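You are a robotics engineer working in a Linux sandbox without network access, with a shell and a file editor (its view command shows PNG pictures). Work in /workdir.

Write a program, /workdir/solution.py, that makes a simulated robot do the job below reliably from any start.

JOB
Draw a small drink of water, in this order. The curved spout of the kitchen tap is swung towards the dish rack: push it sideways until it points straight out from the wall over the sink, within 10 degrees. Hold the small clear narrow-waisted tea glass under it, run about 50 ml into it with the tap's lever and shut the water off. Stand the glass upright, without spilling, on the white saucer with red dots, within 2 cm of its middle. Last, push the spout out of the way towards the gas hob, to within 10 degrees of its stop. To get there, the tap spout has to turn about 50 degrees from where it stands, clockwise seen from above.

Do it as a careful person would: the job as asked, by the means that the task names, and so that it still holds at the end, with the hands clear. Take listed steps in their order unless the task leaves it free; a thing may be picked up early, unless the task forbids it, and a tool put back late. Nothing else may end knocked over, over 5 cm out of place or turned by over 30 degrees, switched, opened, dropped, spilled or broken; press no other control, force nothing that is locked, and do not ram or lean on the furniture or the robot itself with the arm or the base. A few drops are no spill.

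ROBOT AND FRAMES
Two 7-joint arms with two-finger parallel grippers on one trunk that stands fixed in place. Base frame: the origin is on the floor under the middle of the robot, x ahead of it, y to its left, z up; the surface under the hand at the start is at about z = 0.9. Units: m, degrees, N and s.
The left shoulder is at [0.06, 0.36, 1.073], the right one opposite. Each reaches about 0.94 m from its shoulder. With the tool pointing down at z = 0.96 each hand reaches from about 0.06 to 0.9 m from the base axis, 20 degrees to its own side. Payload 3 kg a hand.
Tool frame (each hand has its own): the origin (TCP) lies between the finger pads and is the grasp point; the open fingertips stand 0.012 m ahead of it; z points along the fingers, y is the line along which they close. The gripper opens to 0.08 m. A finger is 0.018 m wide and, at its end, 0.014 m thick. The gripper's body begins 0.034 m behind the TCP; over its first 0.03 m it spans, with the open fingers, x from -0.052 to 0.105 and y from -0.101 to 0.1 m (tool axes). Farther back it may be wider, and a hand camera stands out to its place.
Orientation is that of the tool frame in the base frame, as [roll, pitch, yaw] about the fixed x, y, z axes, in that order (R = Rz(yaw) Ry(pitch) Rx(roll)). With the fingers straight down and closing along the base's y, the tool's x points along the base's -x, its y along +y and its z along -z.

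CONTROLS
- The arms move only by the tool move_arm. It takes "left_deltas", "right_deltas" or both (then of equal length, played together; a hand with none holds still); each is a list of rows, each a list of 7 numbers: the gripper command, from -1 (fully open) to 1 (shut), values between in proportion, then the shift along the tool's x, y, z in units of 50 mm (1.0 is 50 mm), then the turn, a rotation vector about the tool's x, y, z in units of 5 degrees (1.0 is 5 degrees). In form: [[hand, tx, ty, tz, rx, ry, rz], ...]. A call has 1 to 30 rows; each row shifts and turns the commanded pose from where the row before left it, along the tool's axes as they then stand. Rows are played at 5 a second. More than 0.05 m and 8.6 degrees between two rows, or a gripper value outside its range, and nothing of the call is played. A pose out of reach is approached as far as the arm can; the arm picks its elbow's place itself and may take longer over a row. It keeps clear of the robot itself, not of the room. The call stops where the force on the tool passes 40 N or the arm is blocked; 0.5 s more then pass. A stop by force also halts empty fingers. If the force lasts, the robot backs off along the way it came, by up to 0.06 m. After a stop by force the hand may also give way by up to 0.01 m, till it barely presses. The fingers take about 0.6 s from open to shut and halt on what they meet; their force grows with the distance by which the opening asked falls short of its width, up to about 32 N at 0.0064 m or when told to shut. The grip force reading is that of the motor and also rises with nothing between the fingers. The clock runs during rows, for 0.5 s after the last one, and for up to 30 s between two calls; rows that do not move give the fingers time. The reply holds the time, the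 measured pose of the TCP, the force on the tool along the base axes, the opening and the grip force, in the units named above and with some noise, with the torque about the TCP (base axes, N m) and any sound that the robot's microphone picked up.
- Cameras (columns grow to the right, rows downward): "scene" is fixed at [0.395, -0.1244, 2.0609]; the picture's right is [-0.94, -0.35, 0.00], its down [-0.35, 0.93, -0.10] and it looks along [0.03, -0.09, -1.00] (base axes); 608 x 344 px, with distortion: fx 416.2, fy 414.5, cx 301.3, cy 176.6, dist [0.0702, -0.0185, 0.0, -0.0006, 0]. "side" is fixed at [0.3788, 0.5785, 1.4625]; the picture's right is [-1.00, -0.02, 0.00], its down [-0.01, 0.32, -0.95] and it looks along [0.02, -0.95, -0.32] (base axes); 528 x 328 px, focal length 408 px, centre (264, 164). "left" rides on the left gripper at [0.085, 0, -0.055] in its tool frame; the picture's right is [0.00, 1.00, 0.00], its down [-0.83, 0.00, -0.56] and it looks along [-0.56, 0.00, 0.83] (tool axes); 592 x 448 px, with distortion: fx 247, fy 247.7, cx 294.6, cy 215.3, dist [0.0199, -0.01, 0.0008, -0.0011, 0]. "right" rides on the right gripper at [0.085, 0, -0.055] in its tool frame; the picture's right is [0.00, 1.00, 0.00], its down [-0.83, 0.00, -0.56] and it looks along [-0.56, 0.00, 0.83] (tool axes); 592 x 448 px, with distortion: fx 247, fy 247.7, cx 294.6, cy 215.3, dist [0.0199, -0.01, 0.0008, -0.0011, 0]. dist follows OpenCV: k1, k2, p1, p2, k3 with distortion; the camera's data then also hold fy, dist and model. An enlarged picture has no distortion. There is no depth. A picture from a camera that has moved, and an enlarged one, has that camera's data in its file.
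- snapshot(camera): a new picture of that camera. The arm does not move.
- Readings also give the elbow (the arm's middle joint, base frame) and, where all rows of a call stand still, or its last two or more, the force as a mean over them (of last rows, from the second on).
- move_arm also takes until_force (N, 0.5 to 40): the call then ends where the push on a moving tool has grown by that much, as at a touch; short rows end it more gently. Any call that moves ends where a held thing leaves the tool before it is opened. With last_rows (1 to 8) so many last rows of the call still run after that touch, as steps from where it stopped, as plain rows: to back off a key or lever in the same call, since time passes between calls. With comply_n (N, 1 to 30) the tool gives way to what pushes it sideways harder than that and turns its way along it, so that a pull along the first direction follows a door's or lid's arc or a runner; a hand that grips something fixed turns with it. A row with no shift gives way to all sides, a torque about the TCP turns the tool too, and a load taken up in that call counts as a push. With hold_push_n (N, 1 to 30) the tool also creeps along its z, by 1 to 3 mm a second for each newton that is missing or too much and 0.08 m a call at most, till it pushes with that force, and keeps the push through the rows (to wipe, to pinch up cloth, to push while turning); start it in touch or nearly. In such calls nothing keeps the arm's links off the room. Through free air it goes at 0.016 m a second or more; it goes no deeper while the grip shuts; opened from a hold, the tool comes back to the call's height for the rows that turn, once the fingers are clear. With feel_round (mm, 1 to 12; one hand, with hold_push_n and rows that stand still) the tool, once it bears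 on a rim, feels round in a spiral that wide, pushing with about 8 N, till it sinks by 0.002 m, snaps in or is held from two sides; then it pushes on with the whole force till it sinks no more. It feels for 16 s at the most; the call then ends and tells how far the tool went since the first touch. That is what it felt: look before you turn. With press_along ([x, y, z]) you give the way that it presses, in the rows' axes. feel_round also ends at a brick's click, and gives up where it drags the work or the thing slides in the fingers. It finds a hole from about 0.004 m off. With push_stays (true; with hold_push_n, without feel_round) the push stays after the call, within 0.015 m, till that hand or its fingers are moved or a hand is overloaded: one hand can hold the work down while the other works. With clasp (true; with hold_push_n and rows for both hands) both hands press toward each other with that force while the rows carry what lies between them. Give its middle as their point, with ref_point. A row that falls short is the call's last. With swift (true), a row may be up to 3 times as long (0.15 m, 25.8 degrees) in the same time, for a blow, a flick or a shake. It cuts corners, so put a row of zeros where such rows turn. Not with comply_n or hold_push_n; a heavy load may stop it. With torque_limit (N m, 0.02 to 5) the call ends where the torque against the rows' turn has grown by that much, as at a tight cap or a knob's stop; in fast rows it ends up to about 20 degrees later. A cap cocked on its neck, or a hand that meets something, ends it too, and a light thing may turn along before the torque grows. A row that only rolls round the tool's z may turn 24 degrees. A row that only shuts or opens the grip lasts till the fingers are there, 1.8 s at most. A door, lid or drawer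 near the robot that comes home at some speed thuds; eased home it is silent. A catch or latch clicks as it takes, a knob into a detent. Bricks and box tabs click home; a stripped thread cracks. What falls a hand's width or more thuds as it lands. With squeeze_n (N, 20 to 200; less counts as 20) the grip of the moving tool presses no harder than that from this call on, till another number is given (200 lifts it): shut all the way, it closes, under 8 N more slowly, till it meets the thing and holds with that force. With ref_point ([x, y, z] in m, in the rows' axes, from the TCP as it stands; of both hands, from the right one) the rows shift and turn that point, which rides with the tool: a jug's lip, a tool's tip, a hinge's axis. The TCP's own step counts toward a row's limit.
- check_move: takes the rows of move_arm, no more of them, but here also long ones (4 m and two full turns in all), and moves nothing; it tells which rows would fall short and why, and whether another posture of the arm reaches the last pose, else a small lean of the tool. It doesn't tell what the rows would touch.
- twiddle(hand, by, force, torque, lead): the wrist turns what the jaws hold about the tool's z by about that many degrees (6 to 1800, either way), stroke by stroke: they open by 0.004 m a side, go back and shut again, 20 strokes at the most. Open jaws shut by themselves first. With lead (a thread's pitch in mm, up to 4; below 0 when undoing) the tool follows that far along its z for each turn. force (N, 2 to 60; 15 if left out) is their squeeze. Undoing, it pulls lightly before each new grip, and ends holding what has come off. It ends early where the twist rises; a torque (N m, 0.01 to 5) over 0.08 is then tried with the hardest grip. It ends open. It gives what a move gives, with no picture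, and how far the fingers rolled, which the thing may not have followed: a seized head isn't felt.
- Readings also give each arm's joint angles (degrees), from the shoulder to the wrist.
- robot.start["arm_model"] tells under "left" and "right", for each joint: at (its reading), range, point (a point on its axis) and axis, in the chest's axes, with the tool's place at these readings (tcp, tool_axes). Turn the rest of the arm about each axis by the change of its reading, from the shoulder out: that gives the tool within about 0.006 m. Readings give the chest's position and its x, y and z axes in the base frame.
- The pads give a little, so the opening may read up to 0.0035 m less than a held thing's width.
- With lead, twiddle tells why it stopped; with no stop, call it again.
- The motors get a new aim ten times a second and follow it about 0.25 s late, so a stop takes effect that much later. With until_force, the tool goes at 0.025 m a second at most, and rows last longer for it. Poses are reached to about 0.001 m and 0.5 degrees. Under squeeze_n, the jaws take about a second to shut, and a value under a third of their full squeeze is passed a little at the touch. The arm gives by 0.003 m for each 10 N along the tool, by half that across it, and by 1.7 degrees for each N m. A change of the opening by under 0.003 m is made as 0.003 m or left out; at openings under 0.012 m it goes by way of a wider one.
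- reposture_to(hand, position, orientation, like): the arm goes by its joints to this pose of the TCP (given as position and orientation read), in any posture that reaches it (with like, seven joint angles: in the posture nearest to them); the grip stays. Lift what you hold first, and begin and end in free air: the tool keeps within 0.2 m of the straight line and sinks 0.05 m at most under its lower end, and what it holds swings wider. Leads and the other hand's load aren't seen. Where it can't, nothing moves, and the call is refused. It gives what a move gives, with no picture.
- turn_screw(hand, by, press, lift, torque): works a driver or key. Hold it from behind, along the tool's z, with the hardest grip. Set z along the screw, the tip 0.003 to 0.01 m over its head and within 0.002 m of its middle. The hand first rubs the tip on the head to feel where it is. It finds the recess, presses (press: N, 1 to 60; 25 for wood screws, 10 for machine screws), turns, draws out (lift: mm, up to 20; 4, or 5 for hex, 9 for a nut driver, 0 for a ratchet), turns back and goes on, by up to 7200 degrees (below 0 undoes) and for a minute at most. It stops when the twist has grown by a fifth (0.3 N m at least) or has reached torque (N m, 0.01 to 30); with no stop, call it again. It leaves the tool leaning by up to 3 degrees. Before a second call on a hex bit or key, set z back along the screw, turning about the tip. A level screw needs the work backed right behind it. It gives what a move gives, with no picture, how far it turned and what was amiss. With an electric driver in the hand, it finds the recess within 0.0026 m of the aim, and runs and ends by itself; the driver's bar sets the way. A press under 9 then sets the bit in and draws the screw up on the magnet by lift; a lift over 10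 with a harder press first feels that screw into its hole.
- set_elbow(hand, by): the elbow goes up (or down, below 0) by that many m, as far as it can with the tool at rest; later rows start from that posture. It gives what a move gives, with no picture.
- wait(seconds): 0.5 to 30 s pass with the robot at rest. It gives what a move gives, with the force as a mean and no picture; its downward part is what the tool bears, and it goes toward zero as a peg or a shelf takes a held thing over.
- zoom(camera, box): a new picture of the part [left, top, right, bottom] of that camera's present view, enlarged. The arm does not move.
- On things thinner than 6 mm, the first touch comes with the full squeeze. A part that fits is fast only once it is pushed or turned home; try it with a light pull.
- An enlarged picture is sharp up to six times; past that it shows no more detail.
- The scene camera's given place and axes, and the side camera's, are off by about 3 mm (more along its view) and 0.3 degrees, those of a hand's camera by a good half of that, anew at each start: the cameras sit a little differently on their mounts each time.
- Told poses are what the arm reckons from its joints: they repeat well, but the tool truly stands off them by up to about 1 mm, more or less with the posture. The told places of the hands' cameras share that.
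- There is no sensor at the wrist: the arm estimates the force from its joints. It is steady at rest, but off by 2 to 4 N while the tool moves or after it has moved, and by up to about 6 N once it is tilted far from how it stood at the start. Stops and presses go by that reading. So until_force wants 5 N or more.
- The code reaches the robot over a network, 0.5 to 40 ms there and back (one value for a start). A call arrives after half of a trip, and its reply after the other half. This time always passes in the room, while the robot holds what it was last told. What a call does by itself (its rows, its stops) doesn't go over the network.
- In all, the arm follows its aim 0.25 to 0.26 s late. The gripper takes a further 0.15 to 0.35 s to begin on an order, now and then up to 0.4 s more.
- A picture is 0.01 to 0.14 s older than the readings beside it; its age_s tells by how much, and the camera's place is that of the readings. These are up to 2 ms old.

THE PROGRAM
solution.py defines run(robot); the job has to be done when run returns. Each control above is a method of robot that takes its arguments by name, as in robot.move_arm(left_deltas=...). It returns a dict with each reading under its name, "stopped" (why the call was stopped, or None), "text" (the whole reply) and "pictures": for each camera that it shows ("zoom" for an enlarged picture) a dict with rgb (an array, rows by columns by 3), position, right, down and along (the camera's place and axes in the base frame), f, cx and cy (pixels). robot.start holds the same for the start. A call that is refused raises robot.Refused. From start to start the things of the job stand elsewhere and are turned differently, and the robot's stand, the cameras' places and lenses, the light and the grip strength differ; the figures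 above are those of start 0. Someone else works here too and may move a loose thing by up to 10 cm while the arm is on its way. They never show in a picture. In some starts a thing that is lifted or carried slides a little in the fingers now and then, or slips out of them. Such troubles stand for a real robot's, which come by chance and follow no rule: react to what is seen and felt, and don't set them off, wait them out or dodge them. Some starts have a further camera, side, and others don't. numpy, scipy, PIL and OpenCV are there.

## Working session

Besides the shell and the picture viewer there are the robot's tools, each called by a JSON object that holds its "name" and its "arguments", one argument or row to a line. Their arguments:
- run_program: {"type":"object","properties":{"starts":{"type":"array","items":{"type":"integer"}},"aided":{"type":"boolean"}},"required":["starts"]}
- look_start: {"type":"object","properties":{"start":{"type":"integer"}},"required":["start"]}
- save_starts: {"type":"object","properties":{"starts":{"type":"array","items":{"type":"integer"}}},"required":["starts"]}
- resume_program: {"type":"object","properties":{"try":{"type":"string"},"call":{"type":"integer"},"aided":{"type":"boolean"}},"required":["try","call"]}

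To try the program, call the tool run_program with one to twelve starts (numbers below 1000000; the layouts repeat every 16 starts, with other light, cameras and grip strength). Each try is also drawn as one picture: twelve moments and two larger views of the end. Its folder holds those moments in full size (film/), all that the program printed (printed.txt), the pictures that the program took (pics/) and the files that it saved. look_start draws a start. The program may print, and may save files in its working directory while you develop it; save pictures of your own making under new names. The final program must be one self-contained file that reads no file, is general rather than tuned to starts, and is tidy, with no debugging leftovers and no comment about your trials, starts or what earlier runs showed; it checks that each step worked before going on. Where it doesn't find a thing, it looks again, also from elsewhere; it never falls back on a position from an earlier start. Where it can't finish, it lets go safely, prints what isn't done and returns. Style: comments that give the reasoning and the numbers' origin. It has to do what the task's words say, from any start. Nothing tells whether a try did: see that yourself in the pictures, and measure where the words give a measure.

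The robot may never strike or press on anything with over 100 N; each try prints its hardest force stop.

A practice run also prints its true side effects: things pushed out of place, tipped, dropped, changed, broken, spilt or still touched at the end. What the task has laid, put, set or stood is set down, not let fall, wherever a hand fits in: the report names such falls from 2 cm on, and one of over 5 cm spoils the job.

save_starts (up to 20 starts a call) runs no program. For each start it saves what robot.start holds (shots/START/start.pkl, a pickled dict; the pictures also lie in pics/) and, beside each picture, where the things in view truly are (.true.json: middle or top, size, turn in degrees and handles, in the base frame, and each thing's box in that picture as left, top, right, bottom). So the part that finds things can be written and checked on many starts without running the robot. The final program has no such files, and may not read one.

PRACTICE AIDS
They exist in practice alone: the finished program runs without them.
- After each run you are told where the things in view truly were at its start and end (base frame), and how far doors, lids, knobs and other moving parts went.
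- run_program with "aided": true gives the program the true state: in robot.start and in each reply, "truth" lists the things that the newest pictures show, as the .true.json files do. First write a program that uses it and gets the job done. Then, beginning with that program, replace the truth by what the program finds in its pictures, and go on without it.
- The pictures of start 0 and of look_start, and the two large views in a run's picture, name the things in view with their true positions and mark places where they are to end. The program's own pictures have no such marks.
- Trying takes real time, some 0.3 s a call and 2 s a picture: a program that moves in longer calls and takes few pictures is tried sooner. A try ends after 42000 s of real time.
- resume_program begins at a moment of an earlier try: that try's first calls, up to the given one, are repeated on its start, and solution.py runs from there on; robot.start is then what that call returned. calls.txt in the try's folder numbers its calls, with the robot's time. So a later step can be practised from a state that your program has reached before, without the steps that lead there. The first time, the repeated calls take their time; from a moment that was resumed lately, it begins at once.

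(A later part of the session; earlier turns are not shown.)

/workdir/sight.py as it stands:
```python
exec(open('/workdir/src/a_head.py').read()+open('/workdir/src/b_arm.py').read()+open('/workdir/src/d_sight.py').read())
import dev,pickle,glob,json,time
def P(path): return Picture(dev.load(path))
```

{"name": "run_program", "arguments": {
  "starts": [140,141,142,143,144,145,146,147,148,149,150,151]
}}

```text
start 140: the program ran to its end; ended at 207 s after 145 calls; force stops 0; side effects: none; picture: runs/047_start140/film.png
truly, at the start (base frame, m): tap spout middle [0.788, -0.174, 1.117], turned to 50.0 degrees (shut -35.0, open 50.0); tea glass middle [0.538, -0.584, 0.943], turned -141.0 degrees; tea saucer middle [0.492, -0.417, 0.908], turned -150.0 degrees; serving spoon middle [0.68, -0.521, 1.005], turned 119.0 degrees; serving spoon middle [0.723, -0.524, 1.009], turned 34.0 degrees; serving spoon middle [0.701, -0.556, 1.003], turned -82.0 degrees; glass wall cupboard door middle [0.628, -0.321, 1.754], turned to 0.0 degrees (shut 0.0, open 92.0)
truly, at the end (base frame, m): tap spout middle [0.769, -0.049, 1.117], turned to -32.4 degrees (shut -35.0, open 50.0); tea glass middle [0.492, -0.418, 0.948], turned -80.0 degrees; tea saucer middle [0.492, -0.417, 0.908], turned -150.0 degrees; silk posy in foam middle [0.84, 0.16, 1.026], turned -90.0 degrees; lace pot middle [0.84, 0.158, 0.963], turned -90.0 degrees; kitchen tap lever middle [0.794, -0.171, 0.967], turned to -0.0 degrees (shut 0.0, open 48.0); soap pump middle [0.85, -0.255, 1.06], slid to -0.0 (shut 0.0, open 0.014)
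truly, parts that move: tap spout turns from -35 (shut) to 50 (open) degrees: 50 at the start, -32.4 to 50 on the way, -32.4 at the end; glass wall cupboard door turns from 0 (shut) to 92 (open) degrees: 0 at the start, 0 to 0 on the way, 0 at the end; hob spark button slides from 0 (shut) to 3 (open) mm: -0 at the start, -0 to -0 on the way, -0 at the end; front left hob knob turns from 0 (shut) to 160 (open) degrees: 0 at the start, 0 to 0 on the way, 0 at the end; back left hob knob turns from 0 (shut) to 160 (open) degrees: 0 at the start, 0 to 0 on the way, 0 at the end; front right hob knob turns from 0 (shut) to 160 (open) degrees: 0 at the start, 0 to 0 on the way, 0 at the end; back right hob knob turns from 0 (shut) to 160 (open) degrees: 0 at the start, 0 to 0 on the way, 0 at the end; soap pump slides from 0 (shut) to 14 (open) mm: -0 at the start, -0 to -0 on the way, -0 at the end

start 141: the program ran to its end; ended at 197 s after 149 calls; force stops 0; side effects: none; picture: runs/047_start141/film.png
truly, at the start (base frame, m): tap spout middle [0.738, -0.224, 1.117], turned to 50.0 degrees (shut -35.0, open 50.0); tea glass middle [0.478, -0.438, 0.943], turned 112.0 degrees; tea saucer middle [0.409, -0.67, 0.908], turned 21.0 degrees; glass wall cupboard door middle [0.578, -0.371, 1.754], turned to 0.0 degrees (shut 0.0, open 92.0); serving spoon middle [0.63, -0.571, 1.005], turned 119.0 degrees; corner wall cupboard door middle [0.578, -0.662, 1.754], turned to 0.0 degrees (shut 0.0, open 92.0); serving spoon middle [0.673, -0.574, 1.009], turned 34.0 degrees; serving spoon middle [0.651, -0.606, 1.003], turned -82.0 degrees
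truly, at the end (base frame, m): tap spout middle [0.719, -0.099, 1.117], turned to -32.5 degrees (shut -35.0, open 50.0); tea glass middle [0.406, -0.669, 0.948], turned 83.0 degrees; tea saucer middle [0.409, -0.67, 0.908], turned 21.0 degrees; blue dish cloth middle [0.424, 0.167, 0.916], its own corners [[0.337, 0.197, 0.901], [0.385, 0.097, 0.902], [0.504, 0.079, 0.901], [0.464, 0.279, 0.924]], 51% lying open; hob spark button middle [0.405, 0.325, 0.964], slid to -0.0 (shut 0.0, open 0.003); front right hob knob middle [0.655, 0.325, 0.97], turned to 0.0 degrees (shut 0.0, open 160.0); silk posy in foam middle [0.79, 0.11, 1.026], turned -90.0 degrees; lace pot middle [0.79, 0.108, 0.963], turned -90.0 degrees; back right hob knob middle [0.74, 0.325, 0.97], turned to 0.0 degrees (shut 0.0, open 160.0); kitchen tap lever middle [0.744, -0.221, 0.967], turned to -0.0 degrees (shut 0.0, open 48.0); steel soup pot lid middle [0.505, 0.505, 1.089], turned -90.0 degrees; steel soup pot middle [0.505, 0.505, 1.027], turned -90.0 degrees; soap pump middle [0.8, -0.305, 1.06], slid to -0.0 (shut 0.0, open 0.014); hob drawer middle [0.526, 0.329, 0.764], slid to 0.0 (shut 0.0, open 0.379)
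truly, parts that move: tap spout turns from -35 (shut) to 50 (open) degrees: 50 at the start, -32.5 to 50 on the way, -32.5 at the end; glass wall cupboard door turns from 0 (shut) to 92 (open) degrees: 0 at the start, 0 to 0 on the way, 0 at the end; corner wall cupboard door turns from 0 (shut) to 92 (open) degrees: 0 at the start, 0 to 0 on the way, 0 at the end; front left hob knob turns from 0 (shut) to 160 (open) degrees: 0 at the start, 0 to 0 on the way, 0 at the end; hob spark button slides from 0 (shut) to 3 (open) mm: -0 at the start, -0 to -0 on the way, -0 at the end; back left hob knob turns from 0 (shut) to 160 (open) degrees: 0 at the start, 0 to 0 on the way, 0 at the end; front right hob knob turns from 0 (shut) to 160 (open) degrees: 0 at the start, 0 to 0 on the way, 0 at the end; back right hob knob turns from 0 (shut) to 160 (open) degrees: 0 at the start, 0 to 0 on the way, 0 at the end

start 142: the program ran to its end; ended at 202 s after 149 calls; force stops 0; side effects: none; picture: runs/047_start142/film.png
truly, at the start (base frame, m): tap spout middle [0.788, -0.174, 1.117], turned to 50.0 degrees (shut -35.0, open 50.0); tea glass middle [0.426, -0.524, 0.943], turned -36.0 degrees; tea saucer middle [0.41, -0.278, 0.908], turned -141.0 degrees; serving spoon middle [0.68, -0.521, 1.005], turned 119.0 degrees; glass wall cupboard door middle [0.628, -0.321, 1.754], turned to 0.0 degrees (shut 0.0, open 92.0)
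truly, at the end (base frame, m): tap spout middle [0.77, -0.048, 1.117], turned to -33.2 degrees (shut -35.0, open 50.0); tea glass middle [0.414, -0.275, 0.948], turned 68.0 degrees; tea saucer middle [0.41, -0.278, 0.908], turned -141.0 degrees; blue dish cloth middle [0.474, 0.217, 0.916], its own corners [[0.387, 0.247, 0.901], [0.435, 0.147, 0.902], [0.554, 0.129, 0.901], [0.514, 0.329, 0.924]], 51% lying open; kitchen tap lever middle [0.794, -0.171, 0.967], turned to -0.0 degrees (shut 0.0, open 48.0); silk posy in foam middle [0.84, 0.16, 1.026], turned -90.0 degrees; lace pot middle [0.84, 0.158, 0.963], turned -90.0 degrees; back right hob knob middle [0.79, 0.375, 0.97], turned to 0.0 degrees (shut 0.0, open 160.0); soap pump middle [0.85, -0.255, 1.06], slid to -0.0 (shut 0.0, open 0.014)
truly, parts that move: tap spout turns from -35 (shut) to 50 (open) degrees: 50 at the start, -33.2 to 50 on the way, -33.2 at the end; glass wall cupboard door turns from 0 (shut) to 92 (open) degrees: 0 at the start, 0 to 0 on the way, 0 at the end; hob spark button slides from 0 (shut) to 3 (open) mm: -0 at the start, -0 to -0 on the way, -0 at the end; front left hob knob turns from 0 (shut) to 160 (open) degrees: 0 at the start, 0 to 0 on the way, 0 at the end; back left hob knob turns from 0 (shut) to 160 (open) degrees: 0 at the start, 0 to 0 on the way, 0 at the end; front right hob knob turns from 0 (shut) to 160 (open) degrees: 0 at the start, 0 to 0 on the way, 0 at the end; back right hob knob turns from 0 (shut) to 160 (open) degrees: 0 at the start, 0 to 0 on the way, 0 at the end; hob drawer slides from 0 (shut) to 379 (open) mm: 0 at the start, 0 to 0 on the way, 0 at the end

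start 143: the program ran to its end; ended at 190 s after 139 calls; force stops 0; side effects: none; picture: runs/047_start143/film.png
truly, at the start (base frame, m): tap spout middle [0.638, -0.223, 1.117], turned to 50.0 degrees (shut -35.0, open 50.0); tea glass middle [0.202, -0.568, 0.943], turned 64.0 degrees; tea saucer middle [0.386, -0.415, 0.908], turned 126.0 degrees; glass wall cupboard door middle [0.478, -0.371, 1.754], turned to 0.0 degrees (shut 0.0, open 92.0); serving spoon middle [0.53, -0.571, 1.005], turned 119.0 degrees
truly, at the end (base frame, m): tap spout middle [0.619, -0.099, 1.117], turned to -32.2 degrees (shut -35.0, open 50.0); tea glass middle [0.39, -0.416, 0.948], turned 92.0 degrees; tea saucer middle [0.386, -0.415, 0.908], turned 126.0 degrees; front left hob knob middle [0.385, 0.325, 0.97], turned to 0.0 degrees (shut 0.0, open 160.0); back left hob knob middle [0.47, 0.325, 0.97], turned to 0.0 degrees (shut 0.0, open 160.0); hob spark button middle [0.305, 0.325, 0.964], slid to -0.0 (shut 0.0, open 0.003); kitchen tap lever middle [0.644, -0.22, 0.967], turned to -0.0 degrees (shut 0.0, open 48.0); silk posy in foam middle [0.69, 0.11, 1.026], turned -90.0 degrees; lace pot middle [0.69, 0.108, 0.963], turned -90.0 degrees; back right hob knob middle [0.64, 0.325, 0.97], turned to 0.0 degrees (shut 0.0, open 160.0); soap pump middle [0.7, -0.305, 1.06], slid to -0.0 (shut 0.0, open 0.014); steel soup pot middle [0.405, 0.505, 1.027], turned -90.0 degrees; washing-up liquid dispenser middle [0.715, -0.305, 0.968], turned -90.0 degrees; hob drawer middle [0.426, 0.329, 0.764], slid to 0.0 (shut 0.0, open 0.379)
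truly, parts that move: tap spout turns from -35 (shut) to 50 (open) degrees: 50 at the start, -32.2 to 50 on the way, -32.2 at the end; glass wall cupboard door turns from 0 (shut) to 92 (open) degrees: 0 at the start, 0 to 0 on the way, 0 at the end; front left hob knob turns from 0 (shut) to 160 (open) degrees: 0 at the start, 0 to 0 on the way, 0 at the end; hob spark button slides from 0 (shut) to 3 (open) mm: -0 at the start, -0 to -0 on the way, -0 at the end; back left hob knob turns from 0 (shut) to 160 (open) degrees: 0 at the start, 0 to 0 on the way, 0 at the end; front right hob knob turns from 0 (shut) to 160 (open) degrees: 0 at the start, 0 to 0 on the way, 0 at the end; back right hob knob turns from 0 (shut) to 160 (open) degrees: 0 at the start, 0 to 0 on the way, 0 at the end; hob drawer slides from 0 (shut) to 379 (open) mm: 0 at the start, 0 to 0 on the way, 0 at the end

start 144: the program ran to its end; ended at 206 s after 143 calls; force stops 0; side effects: none; picture: runs/047_start144/film.png
truly, at the start (base frame, m): tap spout middle [0.638, -0.174, 1.117], turned to 50.0 degrees (shut -35.0, open 50.0); tea glass middle [0.407, -0.568, 0.943], turned 173.0 degrees; tea saucer middle [0.288, -0.326, 0.908], turned -161.0 degrees; glass wall cupboard door middle [0.478, -0.321, 1.754], turned to 0.0 degrees (shut 0.0, open 92.0); serving spoon middle [0.53, -0.521, 1.005], turned 119.0 degrees; serving spoon middle [0.573, -0.524, 1.009], turned 34.0 degrees
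truly, at the end (base frame, m): tap spout middle [0.619, -0.049, 1.117], turned to -32.5 degrees (shut -35.0, open 50.0); tea glass middle [0.291, -0.327, 0.948], turned -28.0 degrees; tea saucer middle [0.288, -0.326, 0.908], turned -161.0 degrees; blue dish cloth middle [0.324, 0.217, 0.916], its own corners [[0.237, 0.247, 0.901], [0.285, 0.147, 0.902], [0.404, 0.129, 0.901], [0.364, 0.329, 0.924]], 51% lying open; hob spark button middle [0.305, 0.375, 0.964], slid to -0.0 (shut 0.0, open 0.003); kitchen tap lever middle [0.644, -0.171, 0.967], turned to -0.0 degrees (shut 0.0, open 48.0); silk posy in foam middle [0.69, 0.16, 1.026], turned -90.0 degrees; lace pot middle [0.69, 0.158, 0.963], turned -90.0 degrees; back right hob knob middle [0.64, 0.375, 0.97], turned to 0.0 degrees (shut 0.0, open 160.0); soap pump middle [0.7, -0.255, 1.06], slid to -0.0 (shut 0.0, open 0.014); steel soup pot lid middle [0.405, 0.555, 1.089], turned -90.0 degrees; steel soup pot middle [0.405, 0.555, 1.027], turned -90.0 degrees; washing-up liquid dispenser middle [0.715, -0.255, 0.968], turned -90.0 degrees; hob drawer middle [0.426, 0.379, 0.764], slid to 0.0 (shut 0.0, open 0.379)
truly, parts that move: tap spout turns from -35 (shut) to 50 (open) degrees: 50 at the start, -32.5 to 50 on the way, -32.5 at the end; glass wall cupboard door turns from 0 (shut) to 92 (open) degrees: 0 at the start, 0 to 0 on the way, 0 at the end; hob spark button slides from 0 (shut) to 3 (open) mm: -0 at the start, -0 to -0 on the way, -0 at the end; front left hob knob turns from 0 (shut) to 160 (open) degrees: 0 at the start, 0 to 0 on the way, 0 at the end; back left hob knob turns from 0 (shut) to 160 (open) degrees: 0 at the start, 0 to 0 on the way, 0 at the end; front right hob knob turns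 from 0 (shut) to 160 (open) degrees: 0 at the start, 0 to 0 on the way, 0 at the end; back right hob knob turns from 0 (shut) to 160 (open) degrees: 0 at the start, 0 to 0 on the way, 0 at the end; hob drawer slides from 0 (shut) to 379 (open) mm: 0 at the start, 0 to 0 on the way, 0 at the end

start 145: the program ran to its end; ended at 194 s after 144 calls; force stops 0; side effects: none; picture: runs/047_start145/film.png
truly, at the start (base frame, m): tap spout middle [0.638, -0.224, 1.117], turned to 50.0 degrees (shut -35.0, open 50.0); tea glass middle [0.172, -0.565, 0.943], turned 72.0 degrees; tea saucer middle [0.333, -0.628, 0.908], turned -53.0 degrees; serving spoon middle [0.53, -0.571, 1.005], turned 119.0 degrees; glass wall cupboard door middle [0.478, -0.371, 1.754], turned to 0.0 degrees (shut 0.0, open 92.0)
truly, at the end (base frame, m): tap spout middle [0.619, -0.099, 1.117], turned to -32.1 degrees (shut -35.0, open 50.0); tea glass middle [0.333, -0.629, 0.948], turned -20.0 degrees; tea saucer middle [0.333, -0.628, 0.908], turned -53.0 degrees; blue dish cloth middle [0.324, 0.167, 0.916], its own corners [[0.237, 0.197, 0.901], [0.285, 0.097, 0.902], [0.404, 0.079, 0.901], [0.364, 0.279, 0.924]], 51% lying open; front left hob knob middle [0.385, 0.325, 0.97], turned to 0.0 degrees (shut 0.0, open 160.0); hob spark button middle [0.305, 0.325, 0.964], slid to -0.0 (shut 0.0, open 0.003); front right hob knob middle [0.555, 0.325, 0.97], turned to 0.0 degrees (shut 0.0, open 160.0); kitchen tap lever middle [0.644, -0.221, 0.967], turned to -0.0 degrees (shut 0.0, open 48.0); silk posy in foam middle [0.69, 0.11, 1.026], turned -90.0 degrees; lace pot middle [0.69, 0.108, 0.963], turned -90.0 degrees; back right hob knob middle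 [0.64, 0.325, 0.97], turned to 0.0 degrees (shut 0.0, open 160.0); soap pump middle [0.7, -0.305, 1.06], slid to -0.0 (shut 0.0, open 0.014); steel soup pot lid middle [0.405, 0.505, 1.089], turned -90.0 degrees; steel soup pot middle [0.405, 0.505, 1.027], turned -90.0 degrees; hob drawer middle [0.426, 0.329, 0.764], slid to 0.0 (shut 0.0, open 0.379); washing-up liquid dispenser middle [0.715, -0.305, 0.968], turned -90.0 degrees
truly, parts that move: tap spout turns from -35 (shut) to 50 (open) degrees: 50 at the start, -32.1 to 50 on the way, -32.1 at the end; glass wall cupboard door turns from 0 (shut) to 92 (open) degrees: 0 at the start, 0 to 0 on the way, 0 at the end; hob spark button slides from 0 (shut) to 3 (open) mm: -0 at the start, -0 to -0 on the way, -0 at the end; front left hob knob turns from 0 (shut) to 160 (open) degrees: 0 at the start, 0 to 0 on the way, 0 at the end; back left hob knob turns from 0 (shut) to 160 (open) degrees: 0 at the start, 0 to 0 on the way, 0 at the end; front right hob knob turns from 0 (shut) to 160 (open) degrees: 0 at the start, 0 to 0 on the way, 0 at the end; back right hob knob turns from 0 (shut) to 160 (open) degrees: 0 at the start, 0 to 0 on the way, 0 at the end; hob drawer slides from 0 (shut) to 379 (open) mm: 0 at the start, 0 to 0 on the way, 0 at the end

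start 146: the program ran to its end; ended at 192 s after 146 calls; force stops 0; side effects: none; picture: runs/047_start146/film.png
truly, at the start (base frame, m): tap spout middle [0.638, -0.173, 1.117], turned to 50.0 degrees (shut -35.0, open 50.0); tea glass middle [0.343, -0.512, 0.943], turned -81.0 degrees; tea saucer middle [0.353, -0.354, 0.908], turned -112.0 degrees; glass wall cupboard door middle [0.478, -0.321, 1.754], turned to 0.0 degrees (shut 0.0, open 92.0); silk posy in foam middle [0.69, 0.16, 1.026], turned -90.0 degrees; corner wall cupboard door middle [0.478, -0.612, 1.754], turned to 0.0 degrees (shut 0.0, open 92.0)
truly, at the end (base frame, m): tap spout middle [0.618, -0.049, 1.117], turned to -31.8 degrees (shut -35.0, open 50.0); tea glass middle [0.358, -0.355, 0.948], turned -48.0 degrees; tea saucer middle [0.353, -0.354, 0.908], turned -112.0 degrees; blue dish cloth middle [0.324, 0.217, 0.916], its own corners [[0.237, 0.247, 0.901], [0.285, 0.147, 0.902], [0.404, 0.129, 0.901], [0.364, 0.329, 0.924]], 51% lying open; back left hob knob middle [0.47, 0.375, 0.97], turned to 0.0 degrees (shut 0.0, open 160.0); hob spark button middle [0.305, 0.375, 0.964], slid to -0.0 (shut 0.0, open 0.003); front right hob knob middle [0.555, 0.375, 0.97], turned to 0.0 degrees (shut 0.0, open 160.0); kitchen tap lever middle [0.644, -0.17, 0.967], turned to -0.0 degrees (shut 0.0, open 48.0); silk posy in foam middle [0.69, 0.16, 1.026], turned -90.0 degrees; lace pot middle [0.69, 0.158, 0.963], turned -90.0 degrees; back right hob knob middle [0.64, 0.375, 0.97], turned to 0.0 degrees (shut 0.0, open 160.0); soap pump middle [0.7, -0.255, 1.06], slid to -0.0 (shut 0.0, open 0.014); steel soup pot lid middle [0.405, 0.555, 1.089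], turned -90.0 degrees; steel soup pot middle [0.405, 0.555, 1.027], turned -90.0 degrees; washing-up liquid dispenser middle [0.715, -0.255, 0.968], turned -90.0 degrees; hob drawer middle [0.426, 0.379, 0.764], slid to 0.0 (shut 0.0, open 0.379)
truly, parts that move: tap spout turns from -35 (shut) to 50 (open) degrees: 50 at the start, -31.8 to 50 on the way, -31.8 at the end; glass wall cupboard door turns from 0 (shut) to 92 (open) degrees: 0 at the start, 0 to 0 on the way, 0 at the end; corner wall cupboard door turns from 0 (shut) to 92 (open) degrees: 0 at the start, 0 to 0 on the way, 0 at the end; back left hob knob turns from 0 (shut) to 160 (open) degrees: 0 at the start, 0 to 0 on the way, 0 at the end; front left hob knob turns from 0 (shut) to 160 (open) degrees: 0 at the start, 0 to 0 on the way, 0 at the end; front right hob knob turns from 0 (shut) to 160 (open) degrees: 0 at the start, 0 to 0 on the way, 0 at the end; hob spark button slides from 0 (shut) to 3 (open) mm: -0 at the start, -0 to -0 on the way, -0 at the end; back right hob knob turns from 0 (shut) to 160 (open) degrees: 0 at the start, 0 to 0 on the way, 0 at the end

start 147: the program ran to its end; ended at 187 s after 137 calls; force stops 0; side effects: none; picture: runs/047_start147/film.png
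truly, at the start (base frame, m): tap spout middle [0.738, -0.223, 1.117], turned to 50.0 degrees (shut -35.0, open 50.0); tea glass middle [0.402, -0.417, 0.943], turned 165.0 degrees; tea saucer middle [0.463, -0.586, 0.908], turned 158.0 degrees; glass wall cupboard door middle [0.578, -0.371, 1.754], turned to 0.0 degrees (shut 0.0, open 92.0)
truly, at the end (base frame, m): tap spout middle [0.718, -0.101, 1.117], turned to -30.9 degrees (shut -35.0, open 50.0); tea glass middle [0.465, -0.586, 0.948], turned 135.0 degrees; tea saucer middle [0.463, -0.586, 0.908], turned 159.0 degrees; blue dish cloth middle [0.424, 0.167, 0.916], its own corners [[0.337, 0.197, 0.901], [0.385, 0.097, 0.902], [0.504, 0.079, 0.901], [0.464, 0.279, 0.924]], 51% lying open; silk posy in foam middle [0.79, 0.11, 1.026], turned -90.0 degrees; lace pot middle [0.79, 0.108, 0.963], turned -90.0 degrees; back right hob knob middle [0.74, 0.325, 0.97], turned to 0.0 degrees (shut 0.0, open 160.0); kitchen tap lever middle [0.744, -0.22, 0.967], turned to -0.0 degrees (shut 0.0, open 48.0); soap pump middle [0.8, -0.305, 1.06], slid to -0.0 (shut 0.0, open 0.014)
truly, parts that move: tap spout turns from -35 (shut) to 50 (open) degrees: 50 at the start, -30.9 to 50 on the way, -30.9 at the end; glass wall cupboard door turns from 0 (shut) to 92 (open) degrees: 0 at the start, 0 to 0 on the way, 0 at the end; hob spark button slides from 0 (shut) to 3 (open) mm: -0 at the start, -0 to -0 on the way, -0 at the end; front left hob knob turns from 0 (shut) to 160 (open) degrees: 0 at the start, 0 to 0 on the way, 0 at the end; back left hob knob turns from 0 (shut) to 160 (open) degrees: 0 at the start, 0 to 0 on the way, 0 at the end; front right hob knob turns from 0 (shut) to 160 (open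) degrees: 0 at the start, 0 to 0 on the way, 0 at the end; back right hob knob turns from 0 (shut) to 160 (open) degrees: 0 at the start, 0 to 0 on the way, 0 at the end; hob drawer slides from 0 (shut) to 379 (open) mm: 0 at the start, 0 to 0 on the way, 0 at the end

start 148: the program ran to its end; ended at 195 s after 141 calls; force stops 0; side effects: none; picture: runs/047_start148/film.png
truly, at the start (base frame, m): tap spout middle [0.638, -0.223, 1.117], turned to 50.0 degrees (shut -35.0, open 50.0); tea glass middle [0.335, -0.478, 0.943], turned -122.0 degrees; tea saucer middle [0.321, -0.604, 0.908], turned 171.0 degrees; serving spoon middle [0.53, -0.571, 1.005], turned 119.0 degrees; serving spoon middle [0.574, -0.574, 1.009], turned 34.0 degrees; serving spoon middle [0.552, -0.606, 1.003], turned -82.0 degrees
truly, at the end (base frame, m): tap spout middle [0.62, -0.098, 1.117], turned to -33.0 degrees (shut -35.0, open 50.0); tea glass middle [0.324, -0.605, 0.948], turned 148.0 degrees; tea saucer middle [0.321, -0.604, 0.908], turned 171.0 degrees; blue dish cloth middle [0.324, 0.167, 0.916], its own corners [[0.237, 0.197, 0.901], [0.285, 0.097, 0.902], [0.404, 0.079, 0.901], [0.364, 0.279, 0.924]], 51% lying open; front right hob knob middle [0.555, 0.325, 0.97], turned to 0.0 degrees (shut 0.0, open 160.0); silk posy in foam middle [0.69, 0.11, 1.026], turned -90.0 degrees; lace pot middle [0.69, 0.108, 0.963], turned -90.0 degrees; back right hob knob middle [0.64, 0.325, 0.97], turned to 0.0 degrees (shut 0.0, open 160.0); steel soup pot lid middle [0.405, 0.505, 1.089], turned -90.0 degrees; kitchen tap lever middle [0.644, -0.22, 0.967], turned to -0.0 degrees (shut 0.0, open 48.0); steel soup pot middle [0.405,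 0.505, 1.027], turned -90.0 degrees; soap pump middle [0.7, -0.305, 1.06], slid to -0.0 (shut 0.0, open 0.014)
truly, parts that move: tap spout turns from -35 (shut) to 50 (open) degrees: 50 at the start, -33 to 50 on the way, -33 at the end; front left hob knob turns from 0 (shut) to 160 (open) degrees: 0 at the start, 0 to 0 on the way, 0 at the end; hob spark button slides from 0 (shut) to 3 (open) mm: -0 at the start, -0 to -0 on the way, -0 at the end; back left hob knob turns from 0 (shut) to 160 (open) degrees: 0 at the start, 0 to 0 on the way, 0 at the end; front right hob knob turns from 0 (shut) to 160 (open) degrees: 0 at the start, 0 to 0 on the way, 0 at the end; back right hob knob turns from 0 (shut) to 160 (open) degrees: 0 at the start, 0 to 0 on the way, 0 at the end; soap pump slides from 0 (shut) to 14 (open) mm: -0 at the start, -0 to -0 on the way, -0 at the end; kitchen tap lever turns from 0 (shut) to 48 (open) degrees: -0 at the start, -0 to 4.4 on the way, -0 at the end

start 149: the program ran to its end; ended at 198 s after 149 calls; force stops 0; side effects: none; picture: runs/047_start149/film.png
truly, at the start (base frame, m): tap spout middle [0.688, -0.174, 1.117], turned to 50.0 degrees (shut -35.0, open 50.0); tea glass middle [0.413, -0.634, 0.943], turned 53.0 degrees; tea saucer middle [0.303, -0.569, 0.908], turned -92.0 degrees; serving spoon middle [0.58, -0.521, 1.005], turned 119.0 degrees; glass wall cupboard door middle [0.528, -0.321, 1.754], turned to 0.0 degrees (shut 0.0, open 92.0); serving spoon middle [0.623, -0.524, 1.009], turned 34.0 degrees
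truly, at the end (base frame, m): tap spout middle [0.669, -0.048, 1.117], turned to -32.7 degrees (shut -35.0, open 50.0); tea glass middle [0.302, -0.568, 0.948], turned 143.0 degrees; tea saucer middle [0.303, -0.569, 0.908], turned -92.0 degrees; blue dish cloth middle [0.374, 0.217, 0.916], its own corners [[0.287, 0.247, 0.901], [0.335, 0.147, 0.902], [0.454, 0.129, 0.901], [0.414, 0.329, 0.924]], 51% lying open; front right hob knob middle [0.605, 0.375, 0.97], turned to 0.0 degrees (shut 0.0, open 160.0); kitchen tap lever middle [0.694, -0.171, 0.967], turned to -0.0 degrees (shut 0.0, open 48.0); steel soup pot lid middle [0.455, 0.555, 1.089], turned -90.0 degrees; silk posy in foam middle [0.74, 0.16, 1.026], turned -90.0 degrees; lace pot middle [0.74, 0.158, 0.963], turned -90.0 degrees; steel soup pot middle [0.455, 0.555, 1.027], turned -90.0 degrees; back right hob knob middle [0.69, 0.375, 0.97], turned to 0.0 degrees (shut 0.0, open 160.0); soap pump middle [0.75, -0.255, 1.06], slid to -0.0 (shut 0.0, open 0.014); hob drawer middle [0.476, 0.379, 0.764], slid to 0.0 (shut 0.0, open 0.379)
truly, parts that move: tap spout turns from -35 (shut) to 50 (open) degrees: 50 at the start, -32.7 to 50 on the way, -32.7 at the end; glass wall cupboard door turns from 0 (shut) to 92 (open) degrees: 0 at the start, 0 to 0 on the way, 0 at the end; hob spark button slides from 0 (shut) to 3 (open) mm: -0 at the start, -0 to -0 on the way, -0 at the end; front left hob knob turns from 0 (shut) to 160 (open) degrees: 0 at the start, 0 to 0 on the way, 0 at the end; back left hob knob turns from 0 (shut) to 160 (open) degrees: 0 at the start, 0 to 0 on the way, 0 at the end; front right hob knob turns from 0 (shut) to 160 (open) degrees: 0 at the start, 0 to 0 on the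 way, 0 at the end; back right hob knob turns from 0 (shut) to 160 (open) degrees: 0 at the start, 0 to 0 on the way, 0 at the end; soap pump slides from 0 (shut) to 14 (open) mm: -0 at the start, -0 to -0 on the way, -0 at the end

start 150: the program ran to its end; ended at 197 s after 150 calls; force stops 0; side effects: none; picture: runs/047_start150/film.png
truly, at the start (base frame, m): tap spout middle [0.688, -0.173, 1.117], turned to 50.0 degrees (shut -35.0, open 50.0); tea glass middle [0.291, -0.608, 0.943], turned 163.0 degrees; tea saucer middle [0.469, -0.362, 0.908], turned -15.0 degrees; glass wall cupboard door middle [0.528, -0.321, 1.754], turned to 0.0 degrees (shut 0.0, open 92.0); serving spoon middle [0.58, -0.521, 1.005], turned 119.0 degrees
truly, at the end (base frame, m): tap spout middle [0.669, -0.049, 1.117], turned to -32.0 degrees (shut -35.0, open 50.0); tea glass middle [0.468, -0.362, 0.948], turned 103.0 degrees; tea saucer middle [0.469, -0.362, 0.908], turned -15.0 degrees; blue dish cloth middle [0.374, 0.217, 0.916], its own corners [[0.287, 0.247, 0.901], [0.335, 0.147, 0.902], [0.454, 0.129, 0.901], [0.414, 0.329, 0.924]], 51% lying open; back left hob knob middle [0.52, 0.375, 0.97], turned to 0.0 degrees (shut 0.0, open 160.0); front right hob knob middle [0.605, 0.375, 0.97], turned to 0.0 degrees (shut 0.0, open 160.0); kitchen tap lever middle [0.694, -0.17, 0.967], turned to -0.0 degrees (shut 0.0, open 48.0); silk posy in foam middle [0.74, 0.16, 1.026], turned -90.0 degrees; lace pot middle [0.74, 0.158, 0.963], turned -90.0 degrees; back right hob knob middle [0.69, 0.375, 0.97], turned to 0.0 degrees (shut 0.0, open 160.0); soap pump middle [0.75, -0.255, 1.06], slid to -0.0 (shut 0.0, open 0.014)
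truly, parts that move: tap spout turns from -35 (shut) to 50 (open) degrees: 50 at the start, -32 to 50 on the way, -32 at the end; glass wall cupboard door turns from 0 (shut) to 92 (open) degrees: 0 at the start, 0 to 0 on the way, 0 at the end; hob spark button slides from 0 (shut) to 3 (open) mm: -0 at the start, -0 to -0 on the way, -0 at the end; front left hob knob turns from 0 (shut) to 160 (open) degrees: 0 at the start, 0 to 0 on the way, 0 at the end; back left hob knob turns from 0 (shut) to 160 (open) degrees: 0 at the start, 0 to 0 on the way, 0 at the end; front right hob knob turns from 0 (shut) to 160 (open) degrees: 0 at the start, 0 to 0 on the way, 0 at the end; back right hob knob turns from 0 (shut) to 160 (open) degrees: 0 at the start, 0 to 0 on the way, 0 at the end; hob drawer slides from 0 (shut) to 379 (open) mm: 0 at the start, 0 to 0 on the way, 0 at the end

start 151: the program ran to its end; ended at 192 s after 148 calls; force stops 0; side effects: none; picture: runs/047_start151/film.png
truly, at the start (base frame, m): tap spout middle [0.688, -0.223, 1.117], turned to 50.0 degrees (shut -35.0, open 50.0); tea glass middle [0.321, -0.552, 0.943], turned -65.0 degrees; tea saucer middle [0.357, -0.366, 0.908], turned -2.0 degrees; serving spoon middle [0.58, -0.571, 1.005], turned 119.0 degrees; glass wall cupboard door middle [0.528, -0.371, 1.754], turned to 0.0 degrees (shut 0.0, open 92.0)
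truly, at the end (base frame, m): tap spout middle [0.668, -0.1, 1.117], turned to -31.1 degrees (shut -35.0, open 50.0); tea glass middle [0.356, -0.366, 0.948], turned -5.0 degrees; tea saucer middle [0.357, -0.366, 0.908], turned -2.0 degrees; blue dish cloth middle [0.374, 0.167, 0.916], its own corners [[0.287, 0.197, 0.901], [0.335, 0.097, 0.902], [0.454, 0.079, 0.901], [0.414, 0.279, 0.924]], 51% lying open; silk posy in foam middle [0.74, 0.11, 1.026], turned -90.0 degrees; lace pot middle [0.74, 0.108, 0.963], turned -90.0 degrees; back right hob knob middle [0.69, 0.325, 0.97], turned to 0.0 degrees (shut 0.0, open 160.0); kitchen tap lever middle [0.694, -0.22, 0.967], turned to -0.0 degrees (shut 0.0, open 48.0); soap pump middle [0.75, -0.305, 1.06], slid to -0.0 (shut 0.0, open 0.014)
truly, parts that move: tap spout turns from -35 (shut) to 50 (open) degrees: 50 at the start, -31.1 to 50 on the way, -31.1 at the end; glass wall cupboard door turns from 0 (shut) to 92 (open) degrees: 0 at the start, 0 to 0 on the way, 0 at the end; hob spark button slides from 0 (shut) to 3 (open) mm: -0 at the start, -0 to -0 on the way, -0 at the end; front left hob knob turns from 0 (shut) to 160 (open) degrees: 0 at the start, 0 to 0 on the way, 0 at the end; back left hob knob turns from 0 (shut) to 160 (open) degrees: 0 at the start, 0 to 0 on the way, 0 at the end; front right hob knob turns from 0 (shut) to 160 (open) degrees: 0 at the start, 0 to 0 on the way, 0 at the end; back right hob knob turns from 0 (shut) to 160 (open) degrees: 0 at the start, 0 to 0 on the way, 0 at the end; hob drawer slides from 0 (shut) to 379 (open) mm: 0 at the start, 0 to 0 on the way, 0 at the end
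```

```bash
cd /workdir && cp solution.py final_v3.py && rm -rf src_v3 && cp -r src src_v3 && cat runs/047_start1*/printed.txt | head; python3 t65.py 'runs/047*' 2>&1 | tail -14
```

```text
047_start140 ml by change 47 by edge 47 spout -2.2 
047_start141 ml by change 46 by edge 48 spout -0.4 
047_start142 ml by change 32 by edge 50 spout -0.1 
047_start143 ml by change 46 by edge 47 spout -1.0 
047_start144 ml by change 18 by edge 49 spout -1.2 
047_start145 ml by change 43 by edge 45 spout 1.1 
047_start146 ml by change None by edge 46 spout -2.2 
047_start147 ml by change 3 by edge 52 spout 0.5 
047_start148 ml by change 49 by edge 48 spout -1.5 
047_start149 ml by change 47 by edge 49 spout -0.6 
047_start150 ml by change 50 by edge 50 spout -0.2 
047_start151 ml by change 47 by edge 49 spout -0.9 
```

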